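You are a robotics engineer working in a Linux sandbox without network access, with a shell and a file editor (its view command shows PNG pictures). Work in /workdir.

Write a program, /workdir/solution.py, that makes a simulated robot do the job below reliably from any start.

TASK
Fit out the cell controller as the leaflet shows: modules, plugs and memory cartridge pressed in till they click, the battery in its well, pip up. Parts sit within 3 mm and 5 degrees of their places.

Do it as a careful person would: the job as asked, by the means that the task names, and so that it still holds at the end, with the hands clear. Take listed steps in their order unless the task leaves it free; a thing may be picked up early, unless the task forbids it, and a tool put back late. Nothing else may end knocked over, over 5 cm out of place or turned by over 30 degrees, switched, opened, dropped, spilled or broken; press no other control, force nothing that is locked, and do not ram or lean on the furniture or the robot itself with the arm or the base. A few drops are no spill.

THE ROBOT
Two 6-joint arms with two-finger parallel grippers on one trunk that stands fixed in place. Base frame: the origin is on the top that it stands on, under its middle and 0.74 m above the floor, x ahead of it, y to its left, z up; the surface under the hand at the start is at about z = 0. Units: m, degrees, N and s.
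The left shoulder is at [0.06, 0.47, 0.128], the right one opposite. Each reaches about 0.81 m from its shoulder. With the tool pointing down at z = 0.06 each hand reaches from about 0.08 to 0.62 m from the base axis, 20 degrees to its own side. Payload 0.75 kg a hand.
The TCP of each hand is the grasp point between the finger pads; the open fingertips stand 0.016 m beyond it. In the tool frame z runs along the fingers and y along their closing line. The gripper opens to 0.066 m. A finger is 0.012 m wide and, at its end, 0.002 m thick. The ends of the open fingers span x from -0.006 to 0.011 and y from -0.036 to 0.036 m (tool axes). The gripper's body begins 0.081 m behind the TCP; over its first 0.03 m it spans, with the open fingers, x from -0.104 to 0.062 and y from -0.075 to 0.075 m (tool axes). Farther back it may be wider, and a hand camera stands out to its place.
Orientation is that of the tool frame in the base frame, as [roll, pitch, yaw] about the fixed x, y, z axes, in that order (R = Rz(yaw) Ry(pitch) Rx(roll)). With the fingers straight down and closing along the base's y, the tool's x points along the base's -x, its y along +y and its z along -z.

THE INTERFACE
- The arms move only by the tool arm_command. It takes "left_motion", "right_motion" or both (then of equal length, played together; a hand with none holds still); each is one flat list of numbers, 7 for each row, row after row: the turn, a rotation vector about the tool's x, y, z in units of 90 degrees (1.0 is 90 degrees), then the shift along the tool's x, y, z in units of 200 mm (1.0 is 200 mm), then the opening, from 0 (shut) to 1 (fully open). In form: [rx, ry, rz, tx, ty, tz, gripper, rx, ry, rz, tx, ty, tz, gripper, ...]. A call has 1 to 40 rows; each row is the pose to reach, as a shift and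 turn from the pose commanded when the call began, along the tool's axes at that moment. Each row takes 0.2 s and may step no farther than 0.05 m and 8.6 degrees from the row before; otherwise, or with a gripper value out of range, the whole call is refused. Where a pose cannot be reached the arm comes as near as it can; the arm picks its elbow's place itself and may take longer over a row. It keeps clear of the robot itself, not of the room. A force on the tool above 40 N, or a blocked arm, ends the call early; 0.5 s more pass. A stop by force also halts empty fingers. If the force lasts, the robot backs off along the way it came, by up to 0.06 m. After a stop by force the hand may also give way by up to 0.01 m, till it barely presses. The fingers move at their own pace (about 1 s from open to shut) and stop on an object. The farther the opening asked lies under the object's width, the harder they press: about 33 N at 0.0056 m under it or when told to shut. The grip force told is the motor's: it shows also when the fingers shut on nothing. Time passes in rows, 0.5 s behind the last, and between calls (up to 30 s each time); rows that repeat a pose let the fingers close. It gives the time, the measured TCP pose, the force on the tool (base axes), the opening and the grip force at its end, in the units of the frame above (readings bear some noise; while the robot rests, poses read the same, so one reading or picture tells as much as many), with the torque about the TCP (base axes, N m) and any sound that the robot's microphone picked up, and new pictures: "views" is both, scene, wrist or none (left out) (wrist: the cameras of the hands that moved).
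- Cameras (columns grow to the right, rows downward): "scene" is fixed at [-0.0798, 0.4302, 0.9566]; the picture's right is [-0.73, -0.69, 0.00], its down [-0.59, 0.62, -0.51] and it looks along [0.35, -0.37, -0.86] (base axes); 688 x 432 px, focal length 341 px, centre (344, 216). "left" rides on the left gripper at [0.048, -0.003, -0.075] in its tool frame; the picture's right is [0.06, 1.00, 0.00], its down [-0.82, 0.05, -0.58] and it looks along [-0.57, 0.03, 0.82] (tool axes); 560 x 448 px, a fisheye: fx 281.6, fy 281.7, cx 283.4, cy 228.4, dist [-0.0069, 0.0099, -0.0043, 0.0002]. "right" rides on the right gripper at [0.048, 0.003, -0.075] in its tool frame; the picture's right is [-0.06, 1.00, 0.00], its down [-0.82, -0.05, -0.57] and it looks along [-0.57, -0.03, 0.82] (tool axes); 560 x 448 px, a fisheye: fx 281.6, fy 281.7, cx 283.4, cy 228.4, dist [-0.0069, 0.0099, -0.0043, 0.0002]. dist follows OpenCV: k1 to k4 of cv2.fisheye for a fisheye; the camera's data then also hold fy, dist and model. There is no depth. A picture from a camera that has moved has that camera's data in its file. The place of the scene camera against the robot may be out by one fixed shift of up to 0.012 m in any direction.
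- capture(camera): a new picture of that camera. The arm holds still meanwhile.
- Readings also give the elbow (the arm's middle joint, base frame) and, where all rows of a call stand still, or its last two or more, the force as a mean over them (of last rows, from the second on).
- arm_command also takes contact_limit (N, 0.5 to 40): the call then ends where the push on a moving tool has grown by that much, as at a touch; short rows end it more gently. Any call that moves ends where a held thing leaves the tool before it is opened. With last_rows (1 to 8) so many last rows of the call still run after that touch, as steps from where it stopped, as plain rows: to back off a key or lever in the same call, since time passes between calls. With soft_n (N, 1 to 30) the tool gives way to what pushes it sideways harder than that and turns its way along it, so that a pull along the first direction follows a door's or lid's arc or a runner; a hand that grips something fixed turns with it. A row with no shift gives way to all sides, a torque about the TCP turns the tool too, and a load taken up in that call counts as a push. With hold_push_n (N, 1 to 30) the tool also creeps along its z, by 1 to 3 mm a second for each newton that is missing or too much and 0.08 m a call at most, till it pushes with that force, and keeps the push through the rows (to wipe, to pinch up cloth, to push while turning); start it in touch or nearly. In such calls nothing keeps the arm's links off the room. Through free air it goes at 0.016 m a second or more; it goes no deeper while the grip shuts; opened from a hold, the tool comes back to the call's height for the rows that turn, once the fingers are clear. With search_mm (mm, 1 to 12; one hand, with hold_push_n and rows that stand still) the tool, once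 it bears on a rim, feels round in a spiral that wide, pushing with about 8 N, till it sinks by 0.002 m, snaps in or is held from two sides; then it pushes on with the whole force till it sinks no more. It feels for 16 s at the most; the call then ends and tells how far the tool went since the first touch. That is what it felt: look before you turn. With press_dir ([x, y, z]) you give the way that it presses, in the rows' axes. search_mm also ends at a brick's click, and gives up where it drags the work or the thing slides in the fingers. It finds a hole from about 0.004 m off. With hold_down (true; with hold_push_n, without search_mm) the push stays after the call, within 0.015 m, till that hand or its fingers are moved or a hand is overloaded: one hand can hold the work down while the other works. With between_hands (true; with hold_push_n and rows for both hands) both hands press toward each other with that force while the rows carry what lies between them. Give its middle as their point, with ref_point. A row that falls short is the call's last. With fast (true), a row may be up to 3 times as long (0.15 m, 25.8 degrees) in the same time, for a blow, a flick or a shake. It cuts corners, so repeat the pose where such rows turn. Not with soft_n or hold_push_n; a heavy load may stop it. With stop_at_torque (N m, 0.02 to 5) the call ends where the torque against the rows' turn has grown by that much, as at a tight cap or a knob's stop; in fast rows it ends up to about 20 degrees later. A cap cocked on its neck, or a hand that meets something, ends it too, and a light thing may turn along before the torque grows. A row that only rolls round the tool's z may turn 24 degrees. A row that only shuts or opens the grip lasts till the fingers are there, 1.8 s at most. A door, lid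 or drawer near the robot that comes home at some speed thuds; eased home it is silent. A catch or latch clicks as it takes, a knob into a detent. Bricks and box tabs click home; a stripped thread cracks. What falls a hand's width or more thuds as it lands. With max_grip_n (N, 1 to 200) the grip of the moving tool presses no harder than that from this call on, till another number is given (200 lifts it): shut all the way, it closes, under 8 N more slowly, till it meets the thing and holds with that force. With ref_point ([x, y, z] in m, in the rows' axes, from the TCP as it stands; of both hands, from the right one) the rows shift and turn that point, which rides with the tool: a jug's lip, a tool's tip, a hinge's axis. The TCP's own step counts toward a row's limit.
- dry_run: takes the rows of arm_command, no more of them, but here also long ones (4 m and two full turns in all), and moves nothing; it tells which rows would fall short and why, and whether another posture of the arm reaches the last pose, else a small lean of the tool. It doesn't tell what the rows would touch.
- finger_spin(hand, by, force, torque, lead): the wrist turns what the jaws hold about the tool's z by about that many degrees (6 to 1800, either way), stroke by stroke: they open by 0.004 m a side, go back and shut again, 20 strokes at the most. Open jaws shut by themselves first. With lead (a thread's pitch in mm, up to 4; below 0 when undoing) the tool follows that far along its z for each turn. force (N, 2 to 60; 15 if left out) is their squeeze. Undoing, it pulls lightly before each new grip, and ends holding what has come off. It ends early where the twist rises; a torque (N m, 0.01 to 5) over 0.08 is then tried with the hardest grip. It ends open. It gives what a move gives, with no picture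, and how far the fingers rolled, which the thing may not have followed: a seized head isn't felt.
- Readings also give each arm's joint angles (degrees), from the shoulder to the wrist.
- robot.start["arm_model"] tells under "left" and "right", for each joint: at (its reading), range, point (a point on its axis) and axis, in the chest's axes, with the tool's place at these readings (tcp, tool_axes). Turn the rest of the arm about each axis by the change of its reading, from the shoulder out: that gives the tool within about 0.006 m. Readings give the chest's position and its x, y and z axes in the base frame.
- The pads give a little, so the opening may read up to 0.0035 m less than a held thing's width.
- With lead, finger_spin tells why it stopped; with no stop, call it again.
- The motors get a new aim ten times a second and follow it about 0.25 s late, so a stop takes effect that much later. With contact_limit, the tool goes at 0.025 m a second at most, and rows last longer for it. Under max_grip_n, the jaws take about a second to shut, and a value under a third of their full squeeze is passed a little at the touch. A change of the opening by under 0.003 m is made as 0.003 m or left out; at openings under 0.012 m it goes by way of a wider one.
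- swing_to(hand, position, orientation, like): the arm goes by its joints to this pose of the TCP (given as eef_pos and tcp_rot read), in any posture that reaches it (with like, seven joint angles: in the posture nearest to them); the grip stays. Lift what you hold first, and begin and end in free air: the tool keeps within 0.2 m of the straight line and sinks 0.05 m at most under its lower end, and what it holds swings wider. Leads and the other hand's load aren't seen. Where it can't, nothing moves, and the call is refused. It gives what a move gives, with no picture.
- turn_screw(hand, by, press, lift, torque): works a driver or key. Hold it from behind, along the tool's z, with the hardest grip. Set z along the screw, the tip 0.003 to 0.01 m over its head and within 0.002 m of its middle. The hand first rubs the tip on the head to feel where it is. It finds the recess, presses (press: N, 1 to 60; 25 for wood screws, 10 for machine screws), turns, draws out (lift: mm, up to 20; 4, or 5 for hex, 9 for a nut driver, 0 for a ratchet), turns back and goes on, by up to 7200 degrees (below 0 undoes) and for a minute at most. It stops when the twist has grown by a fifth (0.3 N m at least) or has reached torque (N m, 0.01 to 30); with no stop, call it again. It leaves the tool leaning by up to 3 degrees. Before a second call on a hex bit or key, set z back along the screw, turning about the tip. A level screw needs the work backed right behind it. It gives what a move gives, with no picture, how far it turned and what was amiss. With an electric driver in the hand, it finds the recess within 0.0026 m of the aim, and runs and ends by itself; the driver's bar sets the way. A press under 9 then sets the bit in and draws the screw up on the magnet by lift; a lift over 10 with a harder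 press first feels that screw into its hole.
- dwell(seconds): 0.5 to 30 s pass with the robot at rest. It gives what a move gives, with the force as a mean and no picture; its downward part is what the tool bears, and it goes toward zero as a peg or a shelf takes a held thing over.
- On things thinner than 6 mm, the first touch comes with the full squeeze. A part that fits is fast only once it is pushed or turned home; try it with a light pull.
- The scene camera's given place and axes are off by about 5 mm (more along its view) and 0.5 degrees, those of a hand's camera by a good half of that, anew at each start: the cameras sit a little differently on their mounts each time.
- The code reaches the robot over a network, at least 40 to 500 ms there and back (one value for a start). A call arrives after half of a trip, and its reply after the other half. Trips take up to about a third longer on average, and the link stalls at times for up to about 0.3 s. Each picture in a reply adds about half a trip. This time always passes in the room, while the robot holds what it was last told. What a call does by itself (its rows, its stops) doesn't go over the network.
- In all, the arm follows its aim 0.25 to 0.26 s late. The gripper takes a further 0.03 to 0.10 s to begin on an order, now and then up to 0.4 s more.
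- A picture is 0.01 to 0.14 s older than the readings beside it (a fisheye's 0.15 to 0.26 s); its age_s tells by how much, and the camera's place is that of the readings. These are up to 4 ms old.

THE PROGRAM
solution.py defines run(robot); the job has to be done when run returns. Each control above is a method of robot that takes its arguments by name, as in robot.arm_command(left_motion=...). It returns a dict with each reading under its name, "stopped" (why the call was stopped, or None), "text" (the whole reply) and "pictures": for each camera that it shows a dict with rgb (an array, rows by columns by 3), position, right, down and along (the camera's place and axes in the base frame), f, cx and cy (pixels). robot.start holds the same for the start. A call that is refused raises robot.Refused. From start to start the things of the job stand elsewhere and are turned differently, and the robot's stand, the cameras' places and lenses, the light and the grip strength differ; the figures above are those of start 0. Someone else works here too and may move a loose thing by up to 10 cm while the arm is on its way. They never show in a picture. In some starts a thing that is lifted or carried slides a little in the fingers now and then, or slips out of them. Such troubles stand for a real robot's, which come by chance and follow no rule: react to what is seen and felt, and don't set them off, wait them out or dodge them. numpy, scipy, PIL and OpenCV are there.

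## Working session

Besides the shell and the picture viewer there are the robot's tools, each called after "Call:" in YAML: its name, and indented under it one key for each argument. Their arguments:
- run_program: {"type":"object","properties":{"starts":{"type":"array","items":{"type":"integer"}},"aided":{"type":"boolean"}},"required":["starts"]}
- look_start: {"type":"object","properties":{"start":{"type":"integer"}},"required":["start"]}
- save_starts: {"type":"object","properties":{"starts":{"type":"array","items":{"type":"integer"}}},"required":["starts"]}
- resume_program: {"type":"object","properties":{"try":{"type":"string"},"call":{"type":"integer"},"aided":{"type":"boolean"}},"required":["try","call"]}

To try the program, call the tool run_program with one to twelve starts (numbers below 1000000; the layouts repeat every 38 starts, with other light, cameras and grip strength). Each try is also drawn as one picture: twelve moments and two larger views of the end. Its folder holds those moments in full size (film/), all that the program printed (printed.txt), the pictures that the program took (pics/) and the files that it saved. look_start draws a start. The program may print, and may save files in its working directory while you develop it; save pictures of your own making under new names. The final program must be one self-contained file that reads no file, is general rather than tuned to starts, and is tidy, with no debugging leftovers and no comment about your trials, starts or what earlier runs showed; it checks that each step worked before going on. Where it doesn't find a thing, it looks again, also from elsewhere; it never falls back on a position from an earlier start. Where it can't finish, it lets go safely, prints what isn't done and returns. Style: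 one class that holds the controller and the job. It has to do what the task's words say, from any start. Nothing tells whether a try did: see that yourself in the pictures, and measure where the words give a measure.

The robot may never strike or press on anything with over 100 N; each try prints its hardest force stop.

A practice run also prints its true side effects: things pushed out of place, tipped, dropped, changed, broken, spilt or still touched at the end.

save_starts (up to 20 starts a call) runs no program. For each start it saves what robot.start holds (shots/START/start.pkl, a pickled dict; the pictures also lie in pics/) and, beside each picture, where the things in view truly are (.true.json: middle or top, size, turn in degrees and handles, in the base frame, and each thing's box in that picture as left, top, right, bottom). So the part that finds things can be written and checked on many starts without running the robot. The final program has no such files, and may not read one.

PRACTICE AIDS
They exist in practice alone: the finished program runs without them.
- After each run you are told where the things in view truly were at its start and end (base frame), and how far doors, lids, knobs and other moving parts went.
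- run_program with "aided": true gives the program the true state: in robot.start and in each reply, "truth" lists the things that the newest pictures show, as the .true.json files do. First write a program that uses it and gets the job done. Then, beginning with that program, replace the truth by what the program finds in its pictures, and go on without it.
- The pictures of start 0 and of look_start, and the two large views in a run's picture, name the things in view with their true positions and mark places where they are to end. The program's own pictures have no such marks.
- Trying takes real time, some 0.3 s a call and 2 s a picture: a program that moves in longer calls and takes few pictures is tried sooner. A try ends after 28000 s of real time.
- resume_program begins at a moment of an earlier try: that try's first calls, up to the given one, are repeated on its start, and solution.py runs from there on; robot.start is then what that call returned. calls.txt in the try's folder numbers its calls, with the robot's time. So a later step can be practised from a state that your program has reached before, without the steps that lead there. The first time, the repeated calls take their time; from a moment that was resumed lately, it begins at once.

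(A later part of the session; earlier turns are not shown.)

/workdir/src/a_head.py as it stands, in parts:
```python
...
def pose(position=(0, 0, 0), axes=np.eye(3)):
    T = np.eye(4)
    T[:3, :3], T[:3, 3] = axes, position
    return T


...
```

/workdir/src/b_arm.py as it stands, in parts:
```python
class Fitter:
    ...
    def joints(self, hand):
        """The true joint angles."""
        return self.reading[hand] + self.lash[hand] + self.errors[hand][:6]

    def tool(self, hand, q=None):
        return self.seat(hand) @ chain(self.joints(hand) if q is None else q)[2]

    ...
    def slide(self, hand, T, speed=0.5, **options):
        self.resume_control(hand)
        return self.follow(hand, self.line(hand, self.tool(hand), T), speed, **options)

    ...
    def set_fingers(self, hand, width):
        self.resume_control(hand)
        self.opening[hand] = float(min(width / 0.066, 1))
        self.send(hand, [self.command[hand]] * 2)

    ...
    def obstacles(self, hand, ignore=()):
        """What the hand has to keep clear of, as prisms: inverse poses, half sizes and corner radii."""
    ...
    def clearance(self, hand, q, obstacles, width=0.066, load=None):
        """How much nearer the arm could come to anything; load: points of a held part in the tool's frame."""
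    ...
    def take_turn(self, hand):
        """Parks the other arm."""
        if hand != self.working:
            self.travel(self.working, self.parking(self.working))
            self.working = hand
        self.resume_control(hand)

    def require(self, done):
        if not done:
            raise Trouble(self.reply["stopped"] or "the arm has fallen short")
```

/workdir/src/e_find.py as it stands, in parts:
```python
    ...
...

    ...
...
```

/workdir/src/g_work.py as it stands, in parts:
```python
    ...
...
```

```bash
        self.calibrate(view, T, information)
        return True

    def find_workplace(self):
        """Finds the rack and the leaflet from well back, where the hands have room in any case."""
        for hand in HANDS:
            self.require(self.slide(hand, pose((0.22, self.tool(hand)[1, 3], 0.27), self.tool(hand)[:3, :3]), 1.0))
        views = []
        for hand, pitch, yaw in (("left", 0, 0), ("left", 6, -22), ("left", 12, 15), ("left", -15, 0),
                                 ("right", 0, 0), ("right", 6, 22), ("right", 12, -15), ("right", -15, 0)):
            self.take_turn(hand)
            place = (0.19, 0.17 * SHOULDER[hand][1], 0.25)
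            self.travel(hand, pose(place, turn(Z, yaw) @ turn(Y, -pitch) @ DOWN), views="wrist")
            view = self.picture(hand)
            if self.sight_rack(view):
                views.append(view)
                if len(views) > 1 and self.find_leaflet(views):
                    return
        raise Trouble("the rack and the leaflet are not to be seen")

    def calibrate_arm(self, hand):
        """Looks at the rack from the postures that tell most about the arm's errors."""
        weight = np.linalg.inv(spread([0.7, 0.7, 0.7, 0.2, 0.2, 0.2]))

        def gain(q):
            J = self.camera_rates(hand, q)[1]
            return np.linalg.slogdet(np.eye(6) + weight @ J @ self.covariance @ J.T)[1]

        target, good = apply(self.rack, np.array([0.03, -0.01, 0.02])), 0
        for _ in range(16):
            view = self.look_from(hand, self.viewpoints(hand, target, (0.18, 0.3), (0, 40), count=300), gain, 0.03)
            good += view is not None and self.sight_rack(view)
            if good == 8:
                return
        if good < 4:
            raise Trouble(f"the {hand} camera does not see the rack")

    def missing(self):
        return [name for name in PARTS if name not in self.where and name != self.load]

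    def lose(self, name, place):
        self.note("lost", name, place)  #D
        self.where.pop(name, None)
        self.inspected.discard(name)
        self.last_seen[name] = place

    def rests(self, name, doubting=False):
        """The ways in which to expect a part to rest."""
        if doubting or name in self.tumbled:
            return ("upright", "side") if "battery" in name else tuple(RESTS)
        if name in self.where:
            return (max(RESTS, key=lambda rest: RESTS[rest][2] @ self.where[name][2, :3]),)
        return ("upright",) if "battery" in name else ("side", "upright") if name in self.last_seen else ("side",)

    def patches(self, view, tone):
        """Places and sizes of the patches of one colour that no known thing accounts for."""
        eye = self.camera(view)[:3, 3]
        mask = cv2.morphologyEx(np.uint8(self.colours(view)[tone] > 0.5), cv2.MORPH_OPEN, np.ones((3, 3)))
        _, _, stats, centres = cv2.connectedComponentsWithStats(mask)
        for area, centre in zip(stats[1:, 4], centres[1:]):
            place = self.on_level(view, centre, 0.015)
            far = np.linalg.norm(place - eye)
            if far < 0.48 and self.on_table(place):
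                obstacles = self.obstacles(view["hand"], self.missing())
                if min(self.distance(point, obstacles) for point in np.linspace(place, eye, 30)[:-4]) > 0.002:
                    yield place, np.sqrt(area) * far / view["f"]

    def spot(self, view, doubting):
        """Notes the missing parts that the picture shows."""
        for tone in (*list(COLOURS)[2:], "grey"):
            for place, size in self.patches(view, tone):
                found = []
                for name in self.missing():
                    bulk = np.cbrt(np.prod(2 * HALF[name]))
                    if tone == (PARTS[name][1] if PARTS[name][1] in COLOURS else "grey") and 0.45 < size / bulk < 1.7:
                        reach = 0.6 * bulk if "module" in name and tone != "grey" else 0.3 * bulk + 0.003
                        T, merit, verdict = self.recognise(view, name, place, reach, self.rests(name, doubting))
                        if merit > 1.1 and (verdict > 2.5 or "module" not in name):
                            found.append(("module" in name, verdict, name, T))
                if found:
                    name, T = max(found, key=lambda f: f[:2])[2:]
                    for other, near in list(self.where.items()):
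                        if other not in self.fitted and np.all(abs(apply(inv(T), near[:3, 3])) < HALF[name] + 0.004):
                            self.lose(other, near[:3, 3])
                    self.where[name] = T
                    self.note_pose("spot", name, T)  #D

    def survey(self):
        """Looks over the table till each part has a place; first where one has gone missing."""
        points = np.array([(x, y, 0.01) for x in np.arange(-0.06, 0.7, 0.04) for y in np.arange(-0.6, 0.61, 0.04)])
        fixed = self.obstacles(self.working, PARTS)
        points = points[[self.on_table(p) and self.distance(p, fixed) > 0.01 for p in points]]
        unseen = np.exp(-(np.linalg.norm(points - (0.25, 0, 0), axis=1) / 0.6) ** 4)
        for name in set(self.missing()) & set(self.last_seen):
            unseen *= 1 + 40 * np.exp(-(np.linalg.norm((points - self.last_seen[name])[:, :2], axis=1) / 0.13) ** 2)
        for count in range(30):
            if not self.missing():
                return
            if count == 15:
                for name in set(self.where) - set(self.fitted):
                    self.lose(name, self.where[name][:3, 3])
                    self.tumbled.add(name) if self.inspected is None else None
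            sides = {hand: unseen * (np.linalg.norm(points - SHOULDER[hand], axis=1) < 0.56) for hand in HANDS}
            hand = max(HANDS, key=lambda h: sides[h].sum() * (2.5 if h == self.working else 1))
            optics = dict(self.robot.start["pictures"][hand], hand=hand, width=0.066)
            mask = self.unhidden(optics)

            def shown(q):
                local = apply(inv(self.tool(hand, q) @ self.lens(hand)), points)
                return self.look_up(mask, self.project(optics, local)) * (np.linalg.norm(local, axis=1) < 0.42)

            targets = self.random.choice(points, 40, p=sides[hand] / sides[hand].sum())
            poses = [T for target in targets for T in self.viewpoints(hand, target, (0.22, 0.32), (0, 35), count=8)]
            view = self.look_from(hand, poses, lambda q: 6 * unseen @ shown(q) / sides[hand].sum(), 0.025)
            if view is not None:
                unseen[shown(self.joints(hand))] *= 0.15
                self.spot(view, count >= 10)
        if self.missing():
            raise Trouble("not found: " + ", ".join(self.missing()))

    def review(self, view):
        """Gives up the loose parts whose places show bare table."""
        bare = cv2.erode(np.uint8(self.colours(view)["table"] > 0.6), np.ones((9, 9)))
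        back = inv(self.camera(view))
        for name, T in list(self.where.items()):
            local = apply(back @ T, 0.6 * CORNERS * HALF[name])
            if name not in self.fitted and np.linalg.norm(local[0]) < 0.25 and self.look_up(bare, self.project(view, local)).all():
                self.lose(name, T[:3, 3])

    def inspect(self, name):
        """Looks at a part closely, till it is sure where the part lies and which end is its top."""
        misses = 0
        for count in range(7):
            T = self.where[name]
            bearing = heading(T[:3, 2]) + 180 * (count % 2)
            bearings = (bearing - 35, bearing + 35) if count % 3 else (-180, 180)
            leans = (20 + 3 * count, 40 + 3 * count)
            hands = sorted(HANDS, key=lambda h: np.linalg.norm(T[:3, 3] - SHOULDER[h]) - 0.15 * (h == self.working))
            views = (self.look_from(h, self.viewpoints(h, T[:3, 3], (0.15, 0.21), leans, bearings)) for h in hands)
            view = next(filter(None, views), None)
            if view is None:
                continue
            self.review(view)
            if self.missing():
                return
            seen, merit, verdict = self.recognise(view, name, T[:3, 3], 0.02, self.rests(name, misses > 1))
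            self.note_pose("inspect %.2f %.1f" % (merit, verdict), name, seen)  #D
            if merit < 1.1 or verdict < -1:
                misses += 1
                continue
            self.where[name] = seen
            if verdict > (2.5 if "module" in name else 0.8):
                self.inspected.add(name)
                return
        self.lose(name, self.where[name][:3, 3])
        raise Trouble("it cannot be made out")
EOF
sed -i '/self.tumbled.add(name) if self.inspected is None else None/d' src/e_find.py
cat > src/f_plan.py <<'EOF'

    # ---------------------------------------------------------------- choosing grips and places

    @staticmethod
    def seat_of(name):
        """Where a part belongs, in the rack's frame."""
        module, x, y, z, yaw = SEATS[name]
        return pose(np.array([SLOTS[module] + x, y, z]) * MM, turn(Z, yaw))

    @staticmethod
    def grip_at(name, T, across, tilt):
        """The tool pose that takes a part across that direction; with a positive tilt the camera side is up."""
        level = np.c_[np.cross(Z, across), across, -Z]
        axes = level @ turn(Y, tilt)
        depth = 0.008
        for face in (-Z, np.sign(tilt) * level[:, 0])[:1 + (tilt in TURNING_TILTS)]:
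            extent = abs(face @ T[:3, :3]) @ HALF[name]
            depth = min(depth, (extent - 0.0032 - 0.0047 * abs(axes[:, 0] @ face)) / (axes[:, 2] @ face))
        if tilt == 0 and T[2, 2] > 0.9:
            depth = GRIP_DEPTH[name.split()[-1]] * MM - HALF[name][2]
        return pose(T[:3, 3] + (depth - 0.016) * axes[:, 2] - 0.002 * axes[:, 0], axes)

    @staticmethod
    def gap(name, grip):
        """The width of the part between the fingers; grip: the part in the tool's frame."""
        return 2 * HALF[name][np.argmax(abs(grip[1, :3]))]

    @staticmethod
    def hover(name, T, tool):
        """The tool pose above a grip, with the fingertips clear of the part."""
        top = T[2, 3] + abs(T[2, :3]) @ HALF[name]
        return pose((top + 0.018 - apply(tool, 0.016 * Z)[2]) * Z) @ tool

    def ease(self, hand, tool, obstacles, width, rise=0.04):
        """How well the hand can come down to that pose: over nought if it can."""
        postures = [self.joints_for(hand, pose(up * Z) @ tool) for up in (0, rise)]
        if not all(self.within_reach(hand, q) for q in postures):
            return -1
        room = min(self.clearance(hand, q, obstacles, min(width, 0.066)) for q in postures)
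        return -1 if room < 0 else 1 + min(room, 0.004) * 100 - max(0, 45 - postures[0][2]) / 60

    def options(self, name, T, tilts=(0, 20, -20, -40) + TURNING_TILTS):
        """The grips that are open for a part at T: ease, hand, tool pose and tilt."""
        if "battery" in name and abs(T[2, 2]) > 0.9:
            directions = [turn(Z, angle)[:, 0] for angle in range(0, 360, 30)]
        elif "battery" in name:
            directions = [sign * np.cross(Z, T[:3, 2]) for sign in (-1, 1)]
        else:
            directions = [sign * T[:3, axis] for axis in range(3) for sign in (-1, 1) if abs(T[2, axis]) < 0.5]
        for hand in HANDS:
            obstacles = self.obstacles(hand, (name,))
            for across in directions:
                for tilt in tilts:
                    tool = self.grip_at(name, T, unit(across * (1, 1, 0)), tilt)
                    ease = self.ease(hand, tool, obstacles, self.gap(name, inv(tool) @ T) + 0.014)
                    if ease > 0:
                        yield ease, hand, tool, tilt

    def fitting_grips(self, name, T):
        """The ways in which a part at T can be taken and fitted: ease, hand, tool pose and the pose at its seat."""
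        if T[2, 2] < 0.9:
            return
        for ease, hand, tool, _ in self.options(name, T, (0,)):
            grip, seat = inv(tool) @ T, self.rack @ self.seat_of(name)
            if "battery" in name:
                goals = [pose(seat[:3, 3], turn(Z, angle) @ seat[:3, :3] @ DOWN @ grip[:3, :3]) for angle in (0, 180)]
            else:
                goals = [seat] * (abs(grip[1, 1]) > 0.9).item()
            for goal in goals:
                reach = self.ease(hand, pose(0.002 * Z) @ goal @ inv(grip), self.obstacles(hand, (name,)), self.gap(name, grip) + 0.006, 0.08)
                if reach > 0:
                    yield ease + reach, hand, tool, goal

    def moves_left(self, name, T):
        """A rough count of the moves that a part at T needs before it can be fitted."""
        best = max((grip[0] for grip in self.fitting_grips(name, T)), default=0)
        if best:
            return 0.9 - 0.3 * best
        away = np.linalg.norm((self.rack @ self.seat_of(name) - T)[:2, 3])
        if T[2, 2] > 0.9:
            return 1 + away
        turning = [ease for ease, _, tool, _ in self.options(name, T, TURNING_TILTS) if tool[:3, 2] @ T[:3, 2] < 0.9 * -T[2, 2] - 0.3]
        return away - 2 * T[2, 2] + (2.2 - 0.3 * max(turning) if turning else 4)

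    def places(self, name, hand, grip, axes, count):
        """Poses on the table where the hand can set down a part that it holds by that grip, turned about z from axes."""
        obstacles, near = self.obstacles(hand, (name,)), self.rack @ self.seat_of(name)
        radius = np.linalg.norm((abs(axes) @ HALF[name])[:2]) + 0.012
        for _ in range(count):
            spot = near[:3, 3] + self.random.normal(size=3) * (0.13, 0.17, 0)
            T = pose((*spot[:2], abs(axes[2]) @ HALF[name]), turn(Z, self.random.uniform(0, 360)) @ axes)
            if self.on_table(T[:3, 3], 0.1) and self.distance(T[:3, 3], obstacles) > radius:
                ease = self.ease(hand, T @ inv(grip), obstacles, self.gap(name, grip) + 0.014)
                if ease > 0:
                    yield ease, T

    def moves(self, name, turning):
        """Ways to set a part down elsewhere, with or without a quarter turn toward upright: cost, hand, tool pose and goal."""
        T, seat = self.where[name], self.rack @ self.seat_of(name)
        grips = {hand: [] for hand in HANDS}
        for ease, hand, tool, tilt in sorted(self.options(name, T), key=lambda option: abs(option[3]) / 300 - option[0]):
            axes = turn(tool[:3, 1], -90 * np.sign(tilt) * turning) @ T[:3, :3]
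            if (tilt in TURNING_TILTS) == turning and (axes[2, 2] > T[2, 2] + 0.5 or not turning):
                grips[hand].append((ease, tool, axes))
        for hand in HANDS:
            for ease, tool, axes in grips[hand][:3]:
                spots = [(0.5 * np.linalg.norm((goal - T)[:2, 3]) + np.linalg.norm((goal - seat)[:2, 3]) - 0.3 * (ease + landing), goal)
                         for landing, goal in self.places(name, hand, inv(tool) @ T, axes, 300)]
                for cost, goal in sorted(spots, key=lambda spot: spot[0])[:8]:
                    yield cost + self.moves_left(name, goal), hand, tool, goal

    def feasible(self, name, hand, tool, goal):
        """Whether the hand has a way to that grip, and on to the goal, which the robot accepts."""
        self.take_turn(hand)
        T, obstacles = self.where[name], self.obstacles(hand, (name,))
        end = goal @ inv(T) @ tool
        above, over = self.hover(name, T, tool), pose(0.07 * Z) @ end
        stops = self.joints(hand), self.joints_for(hand, above), self.joints_for(hand, over)
        legs = [self.route(hand, start, stop, obstacles) for start, stop in zip(stops, stops[1:])]
        return all(leg is not None for leg in legs) and self.accepted(hand, [*legs[0], *self.line(hand, above, tool)]) \
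            and self.accepted(hand, [*legs[0][::3], *legs[1], *self.line(hand, over, end)])

    def plan(self, name):
        """The hand, grip and goal that bring a part into its seat, or nearest to being fitted."""
        for _, hand, tool, goal in sorted(self.fitting_grips(name, self.where[name]), key=lambda grip: -grip[0])[:6]:
            if self.feasible(name, hand, tool, goal):
                return hand, tool, goal, True
        plans = list(self.moves(name, True))
        if min((plan[0] for plan in plans), default=1) > 0.3:
            plans += self.moves(name, False)
        for _, hand, tool, goal in sorted(plans, key=lambda plan: plan[0] + 0.1 * (plan[1] != self.working))[:40]:
            if self.feasible(name, hand, tool, goal):
                return hand, tool, goal, False
        raise Trouble("no grip is free")
EOF
cat > src/g_work.py <<'EOF'

    # ---------------------------------------------------------------- taking and setting down

    def sight_part(self, view, name):
        """Corrects the place of a part that the hand hovers over."""
        before = self.where[name]
        self.review(view)
        if self.missing():
            raise Trouble("something has been moved")
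        score, T = self.match(view, name, [before], 0.012)[0]
        T, edges = self.fit_lying(view, name, T, 2.5)
        self.note_pose("hover %.2f %.2f" % (score, edges), name, T)  #D
        if score < 0.3 or edges < 0.4 or score + edges < 1:
            self.inspected.discard(name)
            raise Trouble("it does not lie as it did")
        if "module" in name and T[2, 2] > 0.9:
            self.note("lettering %.2f" % self.lettering(view, T))  #D
            if self.lettering(view, T) < -0.5:
                self.where[name] = T @ pose(axes=turn(Z, 180))
                raise Trouble("it faces the other way")
        self.where[name] = T

    def pick(self, hand, name, tool):
        """Takes a part, after a last look at it from above the grip."""
        grip = inv(tool) @ self.where[name]
        width = self.gap(name, grip)
        self.opening[hand] = 1.0
        self.travel(hand, self.hover(name, self.where[name], tool), views="wrist")
        for _ in range(3):
            self.sight_part(self.picture(hand), name)
            tool = self.where[name] @ inv(grip)
            above = self.hover(name, self.where[name], tool)
            if np.linalg.norm(to_twist(inv(self.tool(hand)) @ above) / TWIST_UNIT) < 4:
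                break
            self.require(self.slide(hand, above, views="wrist"))
        self.set_fingers(hand, width + 0.014)
        lower = pose(-0.008 * Z) @ above
        self.follow(hand, self.line(hand, self.tool(hand), lower, 3) + self.line(hand, lower, tool)[1:], 0.35)
        self.note("down", to_twist(inv(tool) @ self.tool(hand)) / TWIST_UNIT)  #D
        there = np.linalg.norm((self.tool(hand) - tool)[:3, 3]) < 0.004
        if there:
            self.set_fingers(hand, 0)
            self.note("shut", self.reply[hand + "_grip_width"], width)  #D
        if not there or abs(self.reply[hand + "_grip_width"] - width + 0.001) > 0.0035:
            self.set_fingers(hand, width + 0.014)
            self.slide(hand, above)
            self.inspected.discard(name)
            raise Trouble("the grip has missed")
        self.load, self.origin = name, self.where.pop(name)
        self.grip = inv(self.tool(hand)) @ self.origin
        self.grip[1, 3] = 0
        self.first_grip = self.grip
        self.require(self.slide(hand, pose(0.03 * Z) @ tool, views="wrist"))
        self.measure_grip(hand)

    def holding(self, hand):
        return self.reply[hand + "_grip_width"] > self.gap(self.load, self.grip) - 0.006

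    def measure_grip(self, hand):
        """Checks that the part is still held, and sees how it sits in the fingers; gives the picture."""
        view = self.picture(hand)
        if not self.holding(hand):
            raise Trouble("it has slipped out")
        whole, lens, tip = dict(view, open=self.unhidden(view, False)), self.lens(hand), pose(0.012 * Z)
        down = -self.tool(hand)[2, :3] * (1, 0, 1)

        def fitted(grip, sigmas):
            seen, _, score = self.fit(whole, inv(lens) @ grip, lambda eye: self.part_edges(self.load, eye), [],
                                      spread(sigmas, inv(grip) @ tip), 30)
            return score, lens @ seen

        score, self.grip = fitted(self.first_grip, [1.2, 0.6, 1.2, 0.4, 1, 0.4])
        slid = [fitted(pose(shift * down) @ tip @ pose(axes=turn(Y, angle)) @ inv(tip) @ self.first_grip, [2, 0.6, 2, 0.5, 4, 0.5])
                for shift in np.arange(0, 0.021, 0.005) for angle in (-12, 0, 12)]
        merit, grip = max(((s - 0.07 - 0.46 * abs(to_twist(g @ inv(self.first_grip))[4]), g) for s, g in slid), key=lambda f: f[0])
        if merit > score:
            self.first_grip = self.grip = grip
        self.note_grip(hand, score, merit)  #D
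        return view

    def set_down(self, hand, goal):
        """Stands the held part on the table."""
        name = self.load
        self.travel(hand, pose(0.025 * Z) @ goal @ inv(self.grip), views="wrist")
        self.measure_grip(hand)
        tool = pose(-0.0015 * Z) @ goal @ inv(self.grip)
        self.slide(hand, tool, 0.25)
        self.note("set", to_twist(inv(tool) @ self.tool(hand)) / TWIST_UNIT, self.reply[hand + "_force"])  #D
        if not self.holding(hand):
            raise Trouble("it has slipped out")
        if self.tool(hand)[2, 3] > tool[2, 3] + 0.008:
            raise Trouble("something is in the way")
        self.release(hand, pose((self.tool(hand) @ self.grip)[:3, 3] * (1, 1, 0) + goal[2, 3] * Z, goal[:3, :3]), 0.014)
        self.require(self.slide(hand, self.hover(name, goal, tool)))

    def release(self, hand, T, play):
        self.set_fingers(hand, self.gap(self.load, self.grip) + play)
        self.where[self.load], self.load = T, None

    def recover(self):
        """Leaves the working hand empty: a part that it still holds goes back where it came from."""
        hand = self.working
        self.take(self.robot.dwell(seconds=1))
        if self.load and self.holding(hand):
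            if self.tool(hand)[2, 3] < 0.12:
                self.slide(hand, pose(0.03 * Z) @ self.tool(hand))
            self.inspected.discard(self.load)
            self.set_down(hand, self.origin)
        elif self.load:
            self.tumbled.add(self.load)
            self.lose(self.load, self.tool(hand)[:3, 3])
            self.load = None
            self.slide(hand, pose(0.04 * Z) @ self.tool(hand))

    # ---------------------------------------------------------------- fitting

    def fit_assembly(self, view, start, sigmas, names, rack=True):
        """Fits the named parts in their seats, with or without the rack, to the picture; gives what fit gives."""
        rack_edges, boxes = self.rack_model()
        solids = [(pose(), boxes)] + [(self.seat_of(name), np.array([(-HALF[name], HALF[name])])) for name in {*self.fitted, *names}]
        if self.load:
            solids.append((inv(self.lens(view["hand"]) @ start) @ self.grip, np.array([(-HALF[self.load] - MM, HALF[self.load] + MM)])))

        def edges(eye):
            own = [moved_edges(self.seat_of(name), self.part_edges(name, apply(inv(self.seat_of(name)), eye))) for name in names]
            return np.vstack(own + [rack_edges] * rack)

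        return self.fit(view, start, edges, solids, spread(sigmas, pose(apply(inv(start), 0.1 * Z))))

    def sight_seat(self, view, name):
        """The rack's pose as this picture shows it at the seat of that part."""
        camera = self.camera(view)
        seen, _, score = self.fit_assembly(view, inv(camera) @ self.rack, [1.5, 1.5, 1.2, 0.4, 0.4, 0.4], self.fitted)
        self.note("seat %.2f" % score, to_twist(inv(self.rack @ self.seat_of(name)) @ camera @ seen @ self.seat_of(name)) / TWIST_UNIT)  #D
        if "module" not in name:
            seen = self.fit_assembly(view, seen, [0.6, 0.6, 0.2, 0.1, 0.1, 0.5], [SEATS[name][0] + " module"], False)[0]
        return camera @ seen

    def line_up(self, hand, goal, height):
        """Brings the held part to that height over its goal by sight; gives the aim that took it there, and the goal as seen."""
        name, aim = self.load, None
        for count in range(8):
            view = self.measure_grip(hand)
            seen = self.sight_seat(view, name) @ inv(self.rack) @ goal
            above = pose(height * Z) @ seen @ inv(self.grip)
            q = self.joints_for(hand, above)
            miss = apply(self.tool(hand) @ self.grip, -HALF[name] * Z) - apply(above @ self.grip, -HALF[name] * Z)
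            self.note("miss", miss / MM, (q - self.joints(hand)))  #D
            if aim is not None and np.hypot(*miss[:2]) < (0.2 + 0.08 * count) * MM and abs(q - self.joints(hand)).max() < 1:
                break
            if aim is None or np.linalg.norm(miss) > 0.004:
                aim, way = q, np.where(self.joints_for(hand, pose(-0.01 * Z) @ above) > q, 1.0, -1.0)
                over = pose(max(miss[2], 0.004) * Z) @ above
                self.require(self.follow(hand, self.line(hand, self.tool(hand), over, 3) + self.line(hand, over, pose(0.003 * Z) @ above)[1:], 0.4))
            else:
                aim = aim + (1 if count < 3 else 0.7) * (q - self.joints(hand))
            self.settle(hand, aim, way, views="wrist")
        return aim, seen

    def lower(self, hand, aim, start, depths, force=0):
        """Goes straight down from the joint angles start, which that aim led to, and adds a push."""
        tool = self.tool(hand, start)
        path = [aim - start + self.joints_for(hand, pose(-depth * Z) @ tool) for depth in depths]
        return self.send(hand, [self.order_for(hand, q, self.way[hand], -force * Z) for q in path + path[-1:]])

    def push_home(self, hand, aim, start, depth):
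        """Pushes harder and harder till the part snaps in, then eases off; tells whether it did."""
        for force in range(0, 53, 4):
            last = self.snapped
            if not self.lower(hand, aim, start, [depth], force) or last:
                break
            self.note("push", force, "%.1f" % ((self.tool(hand)[2, 3] - self.tool(hand, start)[2, 3] + depth) / MM), self.reply[hand + "_force"], self.snapped)  #D
        self.resume_control(hand)
        self.send(hand, [self.order_for(hand, self.joints(hand), 0, -3 * Z)] * 2)
        return self.snapped

    def insert(self, hand, goal):
        """Puts the held part into its seat and lets go."""
        name = self.load
        entry = (RACK_TOP if "module" in name else MODULE_TOP) * MM + HALF[name][2] - goal[2, 3]
        height = entry + 0.005
        self.travel(hand, pose((0.066 if "module" in name else height + 0.015) * Z) @ goal @ inv(self.grip), views="wrist")
        for count in range(5):
            aim, seen = self.line_up(hand, goal, height)
            start = self.joints(hand)
            depth = (self.tool(hand) @ self.grip - seen)[2, 3]
            self.snapped = False
            self.lower(hand, aim, start, np.linspace(0, depth - entry + 0.006, 10))
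            sunk = entry - (self.tool(hand) @ self.grip - seen)[2, 3]
            self.note("sunk %.1f" % (sunk / MM), self.reply[hand + "_force"]); self.note_true(hand)  #D
            if (sunk > 0.002 or count > 1) and hand not in self.adrift:
                if "battery" in name:
                    self.lower(hand, aim, start, np.linspace(depth - entry + 0.006, depth + 0.002, 6))
                else:
                    self.push_home(hand, aim, start, depth)
                self.measure_grip(hand)
                self.note("after", apply(inv(seen), (self.tool(hand) @ self.grip)[:3, 3]) / MM)  #D
                if self.snapped or (self.tool(hand) @ self.grip - seen)[2, 3] < entry - 0.003:
                    self.release(hand, goal, 0.007)
                    self.require(self.slide(hand, pose(0.04 * Z) @ self.tool(hand), views="wrist"))
                    return
            self.require(self.slide(hand, pose((height + 0.003) * Z) @ seen @ inv(self.grip), 0.3, views="wrist"))
        raise Trouble("it does not go in")

    def press(self, hand, name):
        """Presses a part that stands in its seat home with the shut fingertips."""
        self.set_fingers(hand, 0)
        spot = apply(self.sight_seat(self.picture(hand), name) @ self.seat_of(name), HALF[name] * Z + 0.016 * Y * ("module" in name))
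        axes = levelled(self.tool(hand)[:3, :3])
        tool = pose(spot - axes @ (0.002, 0, 0.0165), axes)
        self.require(self.slide(hand, pose(0.02 * Z) @ tool))
        self.require(self.slide(hand, pose(0.01 * Z) @ tool, 0.2))
        start = self.joints(hand)
        self.lower(hand, start, start, np.linspace(0, 0.01, 6))
        self.push_home(hand, start, start, 0.01)
        self.opening[hand] = 0.0
        self.require(self.slide(hand, pose(0.03 * Z) @ tool))

    def sits(self, hand, name):
        """Whether the part is seen in its seat."""
        self.set_fingers(hand, 0.066)
        view = self.picture(hand)
        start = inv(self.camera(view)) @ self.sight_seat(view, name)
        seen, _, score = self.fit_assembly(view, start, [1.5, 1.5, 1.5, 0.3, 0.3, 1], [name], False)
        miss = (seen @ self.seat_of(name) - start @ self.seat_of(name))[:3, 3]
        self.note("sits %.2f" % score, inv(start)[:3, :3] @ miss / MM, "match %.2f" % self.match(view, name, [self.camera(view) @ start @ self.seat_of(name)], 0.002)[0][0])  #D
        return score > 0.3 and np.linalg.norm(miss) < 0.003

    # ---------------------------------------------------------------- the job

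    def install(self, name):
        """Brings one part into its seat, by way of as many grips as it takes."""
        troubles = 0
        for _ in range(30):
            try:
                self.recover() if self.load else None
                self.survey()
                if name not in self.inspected:
                    self.inspect(name)
                    continue
                hand, tool, goal, fitting = self.plan(name)
                self.note("PLAN", name, hand, "tilt %.0f" % np.degrees(np.arcsin(tool[2, 0])), self.where[name][:2, 3], goal[:3, 3], round(goal[2, 2]), fitting)  #D
                self.pick(hand, name, tool)
                if not fitting:
                    self.set_down(hand, goal)
                    continue
                self.insert(hand, goal)
                if not self.snapped and "battery" not in name:
                    self.press(hand, name)
                self.sits(hand, name)  #D
                if self.snapped or ("battery" in name and self.sits(hand, name)):
                    self.fitted.append(name)
                    self.note_pose("DONE", name, goal)  #D
                    return
                raise Trouble("it has not gone home")
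            except Trouble as trouble:
                self.note("TROUBLE", name, trouble)  #D
                troubles += 1
                if troubles > 8:
                    raise
        raise Trouble("it cannot be brought to its seat")

    def finish(self):
        """Lets go safely and takes the hands clear."""
        for _ in range(3):
            try:
                self.recover()
                self.travel(self.working, self.parking(self.working))
                return
            except (Trouble, self.robot.Refused):
                continue

    def work(self):
        try:
            self.find_workplace()
            for hand in sorted(HANDS, key=lambda h: h != self.working):
                self.calibrate_arm(hand)
            for name in PARTS:
                self.install(name)
        except (Trouble, self.robot.Refused) as trouble:
            print(f"Stopped, since {trouble}.")
        self.finish()
        left = [name for name in PARTS if name not in self.fitted]
        print("Not fitted: " + ", ".join(left) if left else "All parts are fitted.")


def run(robot):
    Fitter(robot).work()
EOF
cat > dev/trace.py <<'EOF'


import pickle, time, sys, traceback, re
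np.set_printoptions(precision=2, suppress=True, linewidth=200)
LOG = open('log.txt', 'w')
class Spy:
    def __init__(s, robot):
        s.r = robot; s.start = robot.start; s.Refused = robot.Refused; s.log = []; s.n = 0; s.t = 0
        s.TR = {t['name']: t for t in robot.start.get('truth') or []}; s.fresh = set()
    def __getattr__(s, name):
        def f(**kw):
            s.n += 1
            r = getattr(s.r, name)(**kw)
            s.log.append((name, kw, {k: v for k, v in r.items() if k != 'pictures'}))
            s.t = r.get('t', s.t)
            if r.get('pictures'):
                s.TR.update({t['name']: t for t in r.get('truth') or []}); s.fresh = {t['name'] for t in r.get('truth') or []}
            x = [l for l in r['text'].split('\n') if not re.match(r'(t:|left_|right_|chest|left joints|right joints|truth)', l)]
            if name != 'dry_run' and (r.get('stopped') or any('heard' in l or 'reach' in l for l in x)):
                print(s.n, '   !!', name, ' | '.join(x)[:260], file=LOG, flush=True)
            return r
        return f
class Traced(Fitter):
    views = []
    def note(s, *a):
        print(s.robot.n, *[round(float(x), 4) if isinstance(x, (float, np.floating)) else np.array2string(x, precision=3 if abs(x).max() < 1 and len(x) < 4 else 2) if isinstance(x, np.ndarray) else x for x in a], file=LOG, flush=True)
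    def err(s, name, T):
        t = s.robot.TR.get(name)
        if t is None or T is None: return ''
        return 'err %s%s tilt %.0f/%s' % (np.round((T[:3, 3] - t['centre']) / MM, 1), '' if name in s.robot.fresh else '?', np.degrees(np.arccos(np.clip(T[2, 2], -1, 1))), t['tilt'])
    def note_pose(s, tag, name, T):
        s.note(tag, name, s.err(name, T), 't=%.0f' % s.robot.t if tag == 'DONE' else '')
    def note_grip(s, hand, score, merit):
        s.note('grip %.2f %.2f%s' % (score, merit, ' SLID' if merit > score else ''), np.round(s.grip[:3, 3] / MM, 1), s.err(s.load, s.tool(hand) @ s.grip))
    def note_true(s, hand):
        pass
    def picture(s, hand):
        v = Fitter.picture(s, hand)
        s.views.append(dict({k: x for k, x in v.items() if k not in ('smooth', 'open', 'rgb')}, jpg=cv2.imencode('.png', v['rgb'])[1] if KEEP else None, tag=sys._getframe(1).f_code.co_name, n=s.robot.n, truth=dict(s.robot.TR), load=s.load, grip=s.grip, first_grip=s.first_grip, where=dict(s.where), fitted=list(s.fitted), errors={h: e.copy() for h, e in s.errors.items()}, rack=s.rack, leaflet=s.leaflet, table=dict(s.table_colour), tumbled=set(s.tumbled)))
        return v
    def dump(s):
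        pickle.dump(dict(views=s.views, errors=s.errors, rack=s.rack, mount=s.mount, log=s.robot.log, TR=s.robot.TR, start=s.robot.start, cov=s.covariance), open('data.pkl', 'wb'))
KEEP = True
def run(robot):
    s = Traced(Spy(robot))
    try:
        s.work()
    except Exception:
        s.note(traceback.format_exc()); print('exception')
    finally:
        s.note('END t=%.0f cpu=%.0f' % (s.robot.t, time.process_time())); s.dump()
EOF
cat > dev/build.sh <<'EOF'
#!/bin/bash
# usage: build.sh [extra files...]  -> traced solution ; build.sh final -> clean solution
cd /workdir
if [ "$1" = final ]; then cat src/*.py | grep -v '#D$' > solution.py; else cat src/*.py dev/trace.py "$@" > solution.py; fi
python3 -m py_compile solution.py && wc -l solution.py
EOF
chmod +x dev/build.sh; dev/build.sh; python3 -m pyflakes solution.py 2>/dev/null | head
```

```text
1535 solution.py
```

```bash
cd /workdir && python3 - <<'EOF'
def sub(f,a,b):
    s=open(f).read(); assert s.count(a)==1,(f,a,s.count(a)); open(f,'w').write(s.replace(a,b))
sub('src/b_arm.py','''    def require(''','''    def widen(self, hand, width):
        """Sets the opening for the next journey; rises first where the fingers have no room for it."""
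        if width > self.reply[hand + "_grip_width"] + 0.003 and self.tool(hand)[2, 3] < 0.14:
            if self.clearance(hand, self.joints(hand), self.obstacles(hand), width) < 0.002:
                self.require(self.slide(hand, pose(0.05 * Z) @ self.tool(hand)))
        self.opening[hand] = float(min(width / 0.066, 1))

    def require(''')
sub('src/e_find.py','''                self.take_turn(hand)
                path = self.route''','''                self.take_turn(hand)
                self.widen(hand, 0.066)
                path = self.route''')
sub('src/e_find.py','''                    self.opening[hand] = 1.0
''','')
sub('src/g_work.py','''        self.opening[hand] = 1.0
        self.travel''','''        self.widen(hand, width + 0.014)
        self.travel''')
sub('src/g_work.py','''        self.set_fingers(hand, width + 0.014)
        lower =''','''        lower =''')
sub('src/g_work.py','''        self.set_fingers(hand, 0.066)
        view = self.picture''','''        view = self.picture''')
sub('src/g_work.py','''                self.recover() if self.load else None
                self.survey()
''','''                if self.load:
                    self.recover()
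                if self.missing():
                    self.survey()
''')
sub('src/f_plan.py','if tool[:3, 2] @ T[:3, 2] < 0.9 * -T[2, 2] - 0.3]','if T[2, 2] < -0.5 or tool[:3, 2] @ T[:3, 2] < 0]')
sub('src/g_work.py','''        self.opening[hand] = 0.0
''','')
EOF
dev/build.sh
```

```text
1541 solution.py
```

Call:
run_program:
  starts: [1,8,35,5]
  aided: true

```text
start 1: the program ran to its end; ended at 1492 s after 705 calls; force stops 0; side effects: none; picture: runs/015_start1/film.png
truly, at the start (base frame, m): backup battery middle [0.118, 0.17, 0.013], turned -84.0 degrees; power module middle [0.35, 0.156, 0.022], turned -74.0 degrees; processor module middle [0.43, 0.332, 0.022], turned -140.0 degrees; input module middle [0.284, 0.252, 0.013], turned 108.0 degrees; output module middle [0.287, -0.261, 0.013], turned 150.0 degrees; analogue module middle [0.407, -0.375, 0.013], turned 20.0 degrees; safety module middle [0.401, -0.189, 0.013], turned 74.0 degrees; blue terminal plug middle [0.393, -0.273, 0.007], turned 173.0 degrees; red terminal plug middle [0.253, 0.133, 0.007], turned 151.0 degrees; green terminal plug middle [0.124, -0.351, 0.007], turned -166.0 degrees; yellow terminal plug middle [0.329, -0.464, 0.007], turned -9.0 degrees; orange supply plug middle [0.358, 0.282, 0.007], turned 57.0 degrees; memory cartridge middle [0.183, 0.244, 0.006], turned 109.0 degrees; leaflet middle [0.569, -0.033, 0.133], turned -92.0 degrees
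truly, at the end (base frame, m): backup battery middle [0.288, -0.042, 0.075], turned -132.0 degrees; power module middle [0.295, 0.016, 0.041], turned -90.0 degrees; processor module middle [0.295, -0.032, 0.041], turned -90.0 degrees; input module middle [0.295, -0.073, 0.041], turned -90.0 degrees; output module middle [0.295, -0.104, 0.041], turned -90.0 degrees; analogue module middle [0.295, -0.134, 0.041], turned -90.0 degrees; safety module middle [0.295, -0.166, 0.041], turned -90.0 degrees; blue terminal plug middle [0.289, -0.073, 0.072], turned -90.0 degrees; red terminal plug middle [0.289, -0.104, 0.072], turned -90.0 degrees; green terminal plug middle [0.124, -0.351, 0.007], turned -166.0 degrees; yellow terminal plug middle [0.329, -0.464, 0.007], turned -9.0 degrees; orange supply plug middle [0.287, 0.016, 0.072], turned -90.0 degrees; memory cartridge middle [0.288, -0.022, 0.075], turned -89.0 degrees
Stopped, since no grip is free.
Not fitted: green terminal plug, yellow terminal plug

start 8: the program ran to its end; ended at 1080 s after 537 calls; force stops 0; side effects: none; picture: runs/015_start8/film.png
truly, at the start (base frame, m): backup battery middle [0.14, 0.181, 0.013], turned -172.0 degrees; power module middle [0.45, 0.458, 0.022], turned 26.0 degrees; processor module middle [0.375, 0.213, 0.022], turned -156.0 degrees; input module middle [0.41, 0.326, 0.013], turned 154.0 degrees; output module middle [0.11, -0.052, 0.013], turned -80.0 degrees; analogue module middle [0.211, -0.298, 0.013], turned -45.0 degrees; safety module middle [0.325, -0.248, 0.013], turned 163.0 degrees; blue terminal plug middle [0.328, 0.061, 0.007], turned 58.0 degrees; red terminal plug middle [0.379, -0.133, 0.007], turned -82.0 degrees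; green terminal plug middle [0.377, -0.335, 0.007], turned -18.0 degrees; yellow terminal plug middle [0.297, -0.413, 0.007], turned 12.0 degrees; orange supply plug middle [0.081, 0.217, 0.007], turned -152.0 degrees; memory cartridge middle [0.167, 0.266, 0.006], turned 102.0 degrees; leaflet middle [0.556, 0.035, 0.133], turned -97.0 degrees
truly, at the end (base frame, m): backup battery middle [0.238, 0.056, 0.075], turned -54.0 degrees; power module middle [0.245, 0.117, 0.041], turned -90.0 degrees; processor module middle [0.245, 0.067, 0.041], turned -90.0 degrees; input module middle [0.245, 0.027, 0.041], turned -90.0 degrees; output module middle [0.245, -0.003, 0.041], turned -90.0 degrees; analogue module middle [0.245, -0.034, 0.041], turned -90.0 degrees; safety module middle [0.245, -0.065, 0.041], turned -90.0 degrees; blue terminal plug middle [0.328, 0.061, 0.007], turned 58.0 degrees; red terminal plug middle [0.379, -0.133, 0.007], turned -82.0 degrees; green terminal plug middle [0.377, -0.335, 0.007], turned -18.0 degrees; yellow terminal plug middle [0.297, -0.413, 0.007], turned 12.0 degrees; orange supply plug middle [0.081, 0.217, 0.007], turned -152.0 degrees; memory cartridge middle [0.167, 0.266, 0.006], turned 102.0 degrees
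Stopped, since no grip is free.
Not fitted: orange supply plug, memory cartridge, blue terminal plug, red terminal plug, green terminal plug, yellow terminal plug

start 35: the program ran to its end; ended at 1035 s after 439 calls; force stops 0; side effects: none; picture: runs/015_start35/film.png
truly, at the start (base frame, m): backup battery middle [0.135, 0.154, 0.013], turned 49.0 degrees; power module middle [0.251, 0.106, 0.022], turned -77.0 degrees; processor module middle [-0.015, 0.122, 0.022], turned -26.0 degrees; input module middle [0.066, 0.283, 0.013], turned -26.0 degrees; output module middle [0.246, -0.067, 0.013], turned 145.0 degrees; analogue module middle [0.19, -0.251, 0.013], turned 21.0 degrees; safety module middle [-0.005, -0.168, 0.013], turned 88.0 degrees; blue terminal plug middle [0.228, -0.165, 0.007], turned 170.0 degrees; red terminal plug middle [0.366, -0.282, 0.007], turned -64.0 degrees; green terminal plug middle [0.204, -0.367, 0.007], turned 36.0 degrees; yellow terminal plug middle [0.043, -0.255, 0.007], turned 177.0 degrees; orange supply plug middle [0.167, 0.299, 0.007], turned 112.0 degrees; memory cartridge middle [0.092, 0.209, 0.006], turned 5.0 degrees; leaflet middle [0.408, -0.01, 0.133], turned -92.0 degrees
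truly, at the end (base frame, m): backup battery middle [0.135, 0.154, 0.013], turned 49.0 degrees; power module middle [0.145, 0.066, 0.041], turned -90.0 degrees; processor module middle [0.145, 0.017, 0.042], turned -90.0 degrees; input module middle [0.066, 0.283, 0.013], turned -26.0 degrees; output module middle [0.246, -0.067, 0.013], turned 145.0 degrees; analogue module middle [0.19, -0.251, 0.013], turned 21.0 degrees; safety module middle [-0.005, -0.168, 0.013], turned 88.0 degrees; blue terminal plug middle [0.228, -0.165, 0.007], turned 170.0 degrees; red terminal plug middle [0.366, -0.282, 0.007], turned -64.0 degrees; green terminal plug middle [0.204, -0.367, 0.007], turned 36.0 degrees; yellow terminal plug middle [0.043, -0.255, 0.007], turned 177.0 degrees; orange supply plug middle [0.167, 0.299, 0.007], turned 112.0 degrees; memory cartridge middle [0.092, 0.209, 0.006], turned 5.0 degrees
Stopped, since no grip is free.
Not fitted: input module, output module, analogue module, safety module, backup battery, orange supply plug, memory cartridge, blue terminal plug, red terminal plug, green terminal plug, yellow terminal plug

start 5: the program ran to its end; ended at 1616 s after 827 calls; force stops 0; side effects: none; picture: runs/015_start5/film.png
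truly, at the start (base frame, m): backup battery middle [0.088, 0.287, 0.013], turned -122.0 degrees; power module middle [0.281, 0.18, 0.022], turned -28.0 degrees; processor module middle [0.414, 0.406, 0.022], turned -83.0 degrees; input module middle [0.235, 0.362, 0.013], turned -105.0 degrees; output module middle [0.034, -0.214, 0.013], turned -109.0 degrees; analogue module middle [0.295, -0.104, 0.013], turned -23.0 degrees; safety module middle [0.229, 0.079, 0.013], turned 161.0 degrees; blue terminal plug middle [0.158, -0.229, 0.007], turned 76.0 degrees; red terminal plug middle [0.201, -0.334, 0.007], turned -5.0 degrees; green terminal plug middle [0.252, -0.23, 0.007], turned 122.0 degrees; yellow terminal plug middle [0.283, 0.017, 0.007], turned -106.0 degrees; orange supply plug middle [0.235, 0.002, 0.007], turned -102.0 degrees; memory cartridge middle [0.151, 0.222, 0.006], turned -64.0 degrees; leaflet middle [0.457, 0.083, 0.133], turned -88.0 degrees
truly, at the end (base frame, m): backup battery middle [0.137, 0.052, 0.077], turned -105.0 degrees; power module middle [0.145, 0.116, 0.041], turned -90.0 degrees; processor module middle [0.145, 0.067, 0.041], turned -90.0 degrees; input module middle [0.145, 0.027, 0.041], turned -91.0 degrees; output module middle [0.145, -0.004, 0.041], turned -90.0 degrees; analogue module middle [0.145, -0.035, 0.041], turned -90.0 degrees; safety module middle [0.145, -0.066, 0.041], turned -90.0 degrees; blue terminal plug middle [0.139, 0.027, 0.072], turned -90.0 degrees; red terminal plug middle [0.201, -0.334, 0.007], turned -5.0 degrees; green terminal plug middle [0.252, -0.23, 0.007], turned 122.0 degrees; yellow terminal plug middle [0.283, 0.017, 0.007], turned -106.0 degrees; orange supply plug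 middle [0.137, 0.116, 0.073], turned -90.0 degrees; memory cartridge middle [0.138, 0.078, 0.075], turned -90.0 degrees
Stopped, since no grip is free.
Not fitted: red terminal plug, green terminal plug, yellow terminal plug
```

```bash
cd /workdir && for r in runs/015_*; do echo == $r; grep -E "TROUBLE|!!|lost|SLID|END|leaflet" $r/log.txt | grep -v "heard: snap" | cut -c1-170 | uniq -f1 -c | head -30; done
```

```text
== runs/015_start1
      1 8 leaflet [  0.58  -0.03 -92.15] 1.0626 1.636 0.0
      1 145 TROUBLE input module it does not lie as it did
      1 152 TROUBLE input module it faces the other way
      1 234    !! arm_command heard: thud
      1 283    !! arm_command stopped in row 6 (right hand): the held thing left the tool; the commanded pose is now the measured one
      1 283 TROUBLE safety module stopped in row 6 (right hand): the held thing left the tool; the commanded pose is now the measured one
      1 284 lost safety module [ 0.396 -0.2    0.049]
      1 324 grip 0.62 0.65 SLID [-0.4 -0.3 18.3] err [-1.8 -2.9 -0.2] tilt 1/0
      1 521 grip 0.72 0.74 SLID [ 0.1  0.2 12.3] err [ 0.5 -7.4 -2. ] tilt 88/90
      1 532 grip 0.70 0.71 SLID [ 5.   0.1 16.2] err [ 1.4 -2.4  1. ] tilt 3/1
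      9 639 TROUBLE green terminal plug no grip is free
      1 705 END t=1492 cpu=120
== runs/015_start35
      1 7 leaflet [  0.41  -0.02 -94.49] 1.2364 0.5246 0.1154
      1 71 lost memory cartridge [0.239 0.126 0.006]
      1 78 lost green terminal plug [ 0.17  -0.245  0.007]
      1 78 lost safety module [ 0.002 -0.167  0.013]
      1 78 lost orange supply plug [0.169 0.3   0.007]
      1 78 lost memory cartridge [0.336 0.193 0.006]
      1 78 lost blue terminal plug [ 0.233 -0.163  0.007]
      1 78 lost backup battery [0.138 0.154 0.013]
      1 78 lost red terminal plug [ 0.371 -0.279  0.007]
      1 78 lost processor module [-0.012  0.123  0.022]
      1 78 lost output module [ 0.25  -0.065  0.013]
      1 78 lost input module [0.068 0.283 0.013]
      1 78 lost yellow terminal plug [ 0.05  -0.254  0.007]
      1 78 lost power module [0.256 0.107 0.022]
      1 111 TROUBLE power module not found: processor module
      1 144 lost safety module [ 0.001 -0.165  0.013]
      1 144 lost memory cartridge [0.094 0.209 0.006]
      1 144 lost green terminal plug [ 0.211 -0.366  0.007]
      1 144 lost orange supply plug [0.16  0.302 0.01 ]
      1 144 lost blue terminal plug [ 0.234 -0.164  0.007]
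      1 144 lost analogue module [ 0.197 -0.251  0.013]
      1 144 lost backup battery [0.138 0.154 0.013]
      1 144 lost red terminal plug [ 0.373 -0.28   0.007]
      1 144 lost output module [ 0.25  -0.066  0.013]
      1 144 lost input module [0.068 0.282 0.013]
      1 144 lost yellow terminal plug [ 0.049 -0.252  0.007]
      1 144 lost power module [-0.007  0.118  0.029]
      1 148 lost memory cartridge [0.09  0.287 0.006]
      1 165 lost red terminal plug [ 0.255 -0.088  0.007]
      1 176 TROUBLE power module not found: output module, red terminal plug
== runs/015_start5
      1 7 leaflet [  0.44   0.08 -88.59] 1.3511 0.2143 0.7711
      3 174 TROUBLE input module it does not lie as it did
      1 194 grip 0.43 0.48 SLID [1.2 0.2 5.6] err [-4.4 -0.4  2.3] tilt 95/90
      1 202 TROUBLE input module it does not lie as it did
      1 223 grip 0.45 0.51 SLID [-0.1 -0.3 21.4] err [-1.6  0.2 -2.8] tilt 1/1
      1 242 grip 0.43 0.47 SLID [ 2.1  0.4 18.3] err [-0.4  2.1  0.1] tilt 2/2
      1 298 grip 0.60 0.78 SLID [ 2.9 -0.1  3.7] err [-1.2  1.7  0.7] tilt 0/0
      1 361 TROUBLE safety module it does not lie as it did
      1 395 grip 0.54 0.56 SLID [ 0.7  0.1 20.6] err [-2.3  2.5 -2.4] tilt 4/1
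      1 396 grip 0.58 0.62 SLID [ 1.6  0.1 19.2] err [-2.2  3.   1.1] tilt 4/4
      1 416 grip 0.62 0.62 SLID [ 2.   0.1 19.1] err [-1.8  3.3 -0. ] tilt 2/1
      1 428 grip 0.50 0.55 SLID [ 3.3  0.1 34. ] err [ -2.2   1.8 -16.3] tilt 15/2
      1 431 grip 0.60 0.66 SLID [ 1.8  0.1 33.6] err [ -1.5   6.  -16.2] tilt 6/18
      1 450 grip 0.62 0.66 SLID [ 1.9 -0.3 13.4] err [-1.6  3.1 -2.6] tilt 92/90
      1 462 grip 0.44 0.48 SLID [-0.4  0.1 14.1] err [-1.6  4.5 -3.1] tilt 90/90
      1 472 grip 0.54 0.55 SLID [ 1.2  0.3 14.4] err [-2.   0.5 -2.9] tilt 90/91
      1 481 grip 0.49 0.56 SLID [-0.1  0.2 15.6] err [-2.3  0.1 -4.1] tilt 90/90
      1 521 grip 0.38 0.40 SLID [ 0.2  0.2 20.6] err [-2.   0.5 -3.6] tilt 2/0
      1 522 grip 0.46 0.48 SLID [ 2.4  0.4 17.3] err [-2.4  1.  -0.6] tilt 2/2
      1 583 grip 0.36 0.73 SLID [ 5.5  0.2 19.2] err [-1.5  2.7 -0.2] tilt 0/1
      9 697 TROUBLE red terminal plug no grip is free
      1 827 END t=1616 cpu=143
== runs/015_start8
      1 7 leaflet [  0.55   0.01 -98.61] 1.3494 0.6678 0.816
      4 180 TROUBLE input module it does not lie as it did
      1 210 TROUBLE input module it faces the other way
      1 213 TROUBLE input module it does not lie as it did
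      1 383 grip 0.55 0.57 SLID [-2.1  0.1  8.2] err [-1.2  0.2  1.5] tilt 93/90
      1 432 lost backup battery [0.143 0.182 0.013]
      1 432 TROUBLE backup battery something has been moved
      1 452 grip 0.68 0.69 SLID [ 2.4  0.1 16. ] err [ 1.8 -0.3  1.2] tilt 3/1
      1 458 grip 0.49 0.64 SLID [ 0.7  0.3 16.1] err [2.9 0.8 1. ] tilt 7/1
      9 471 TROUBLE orange supply plug no grip is free
      1 537 END t=1080 cpu=87
```

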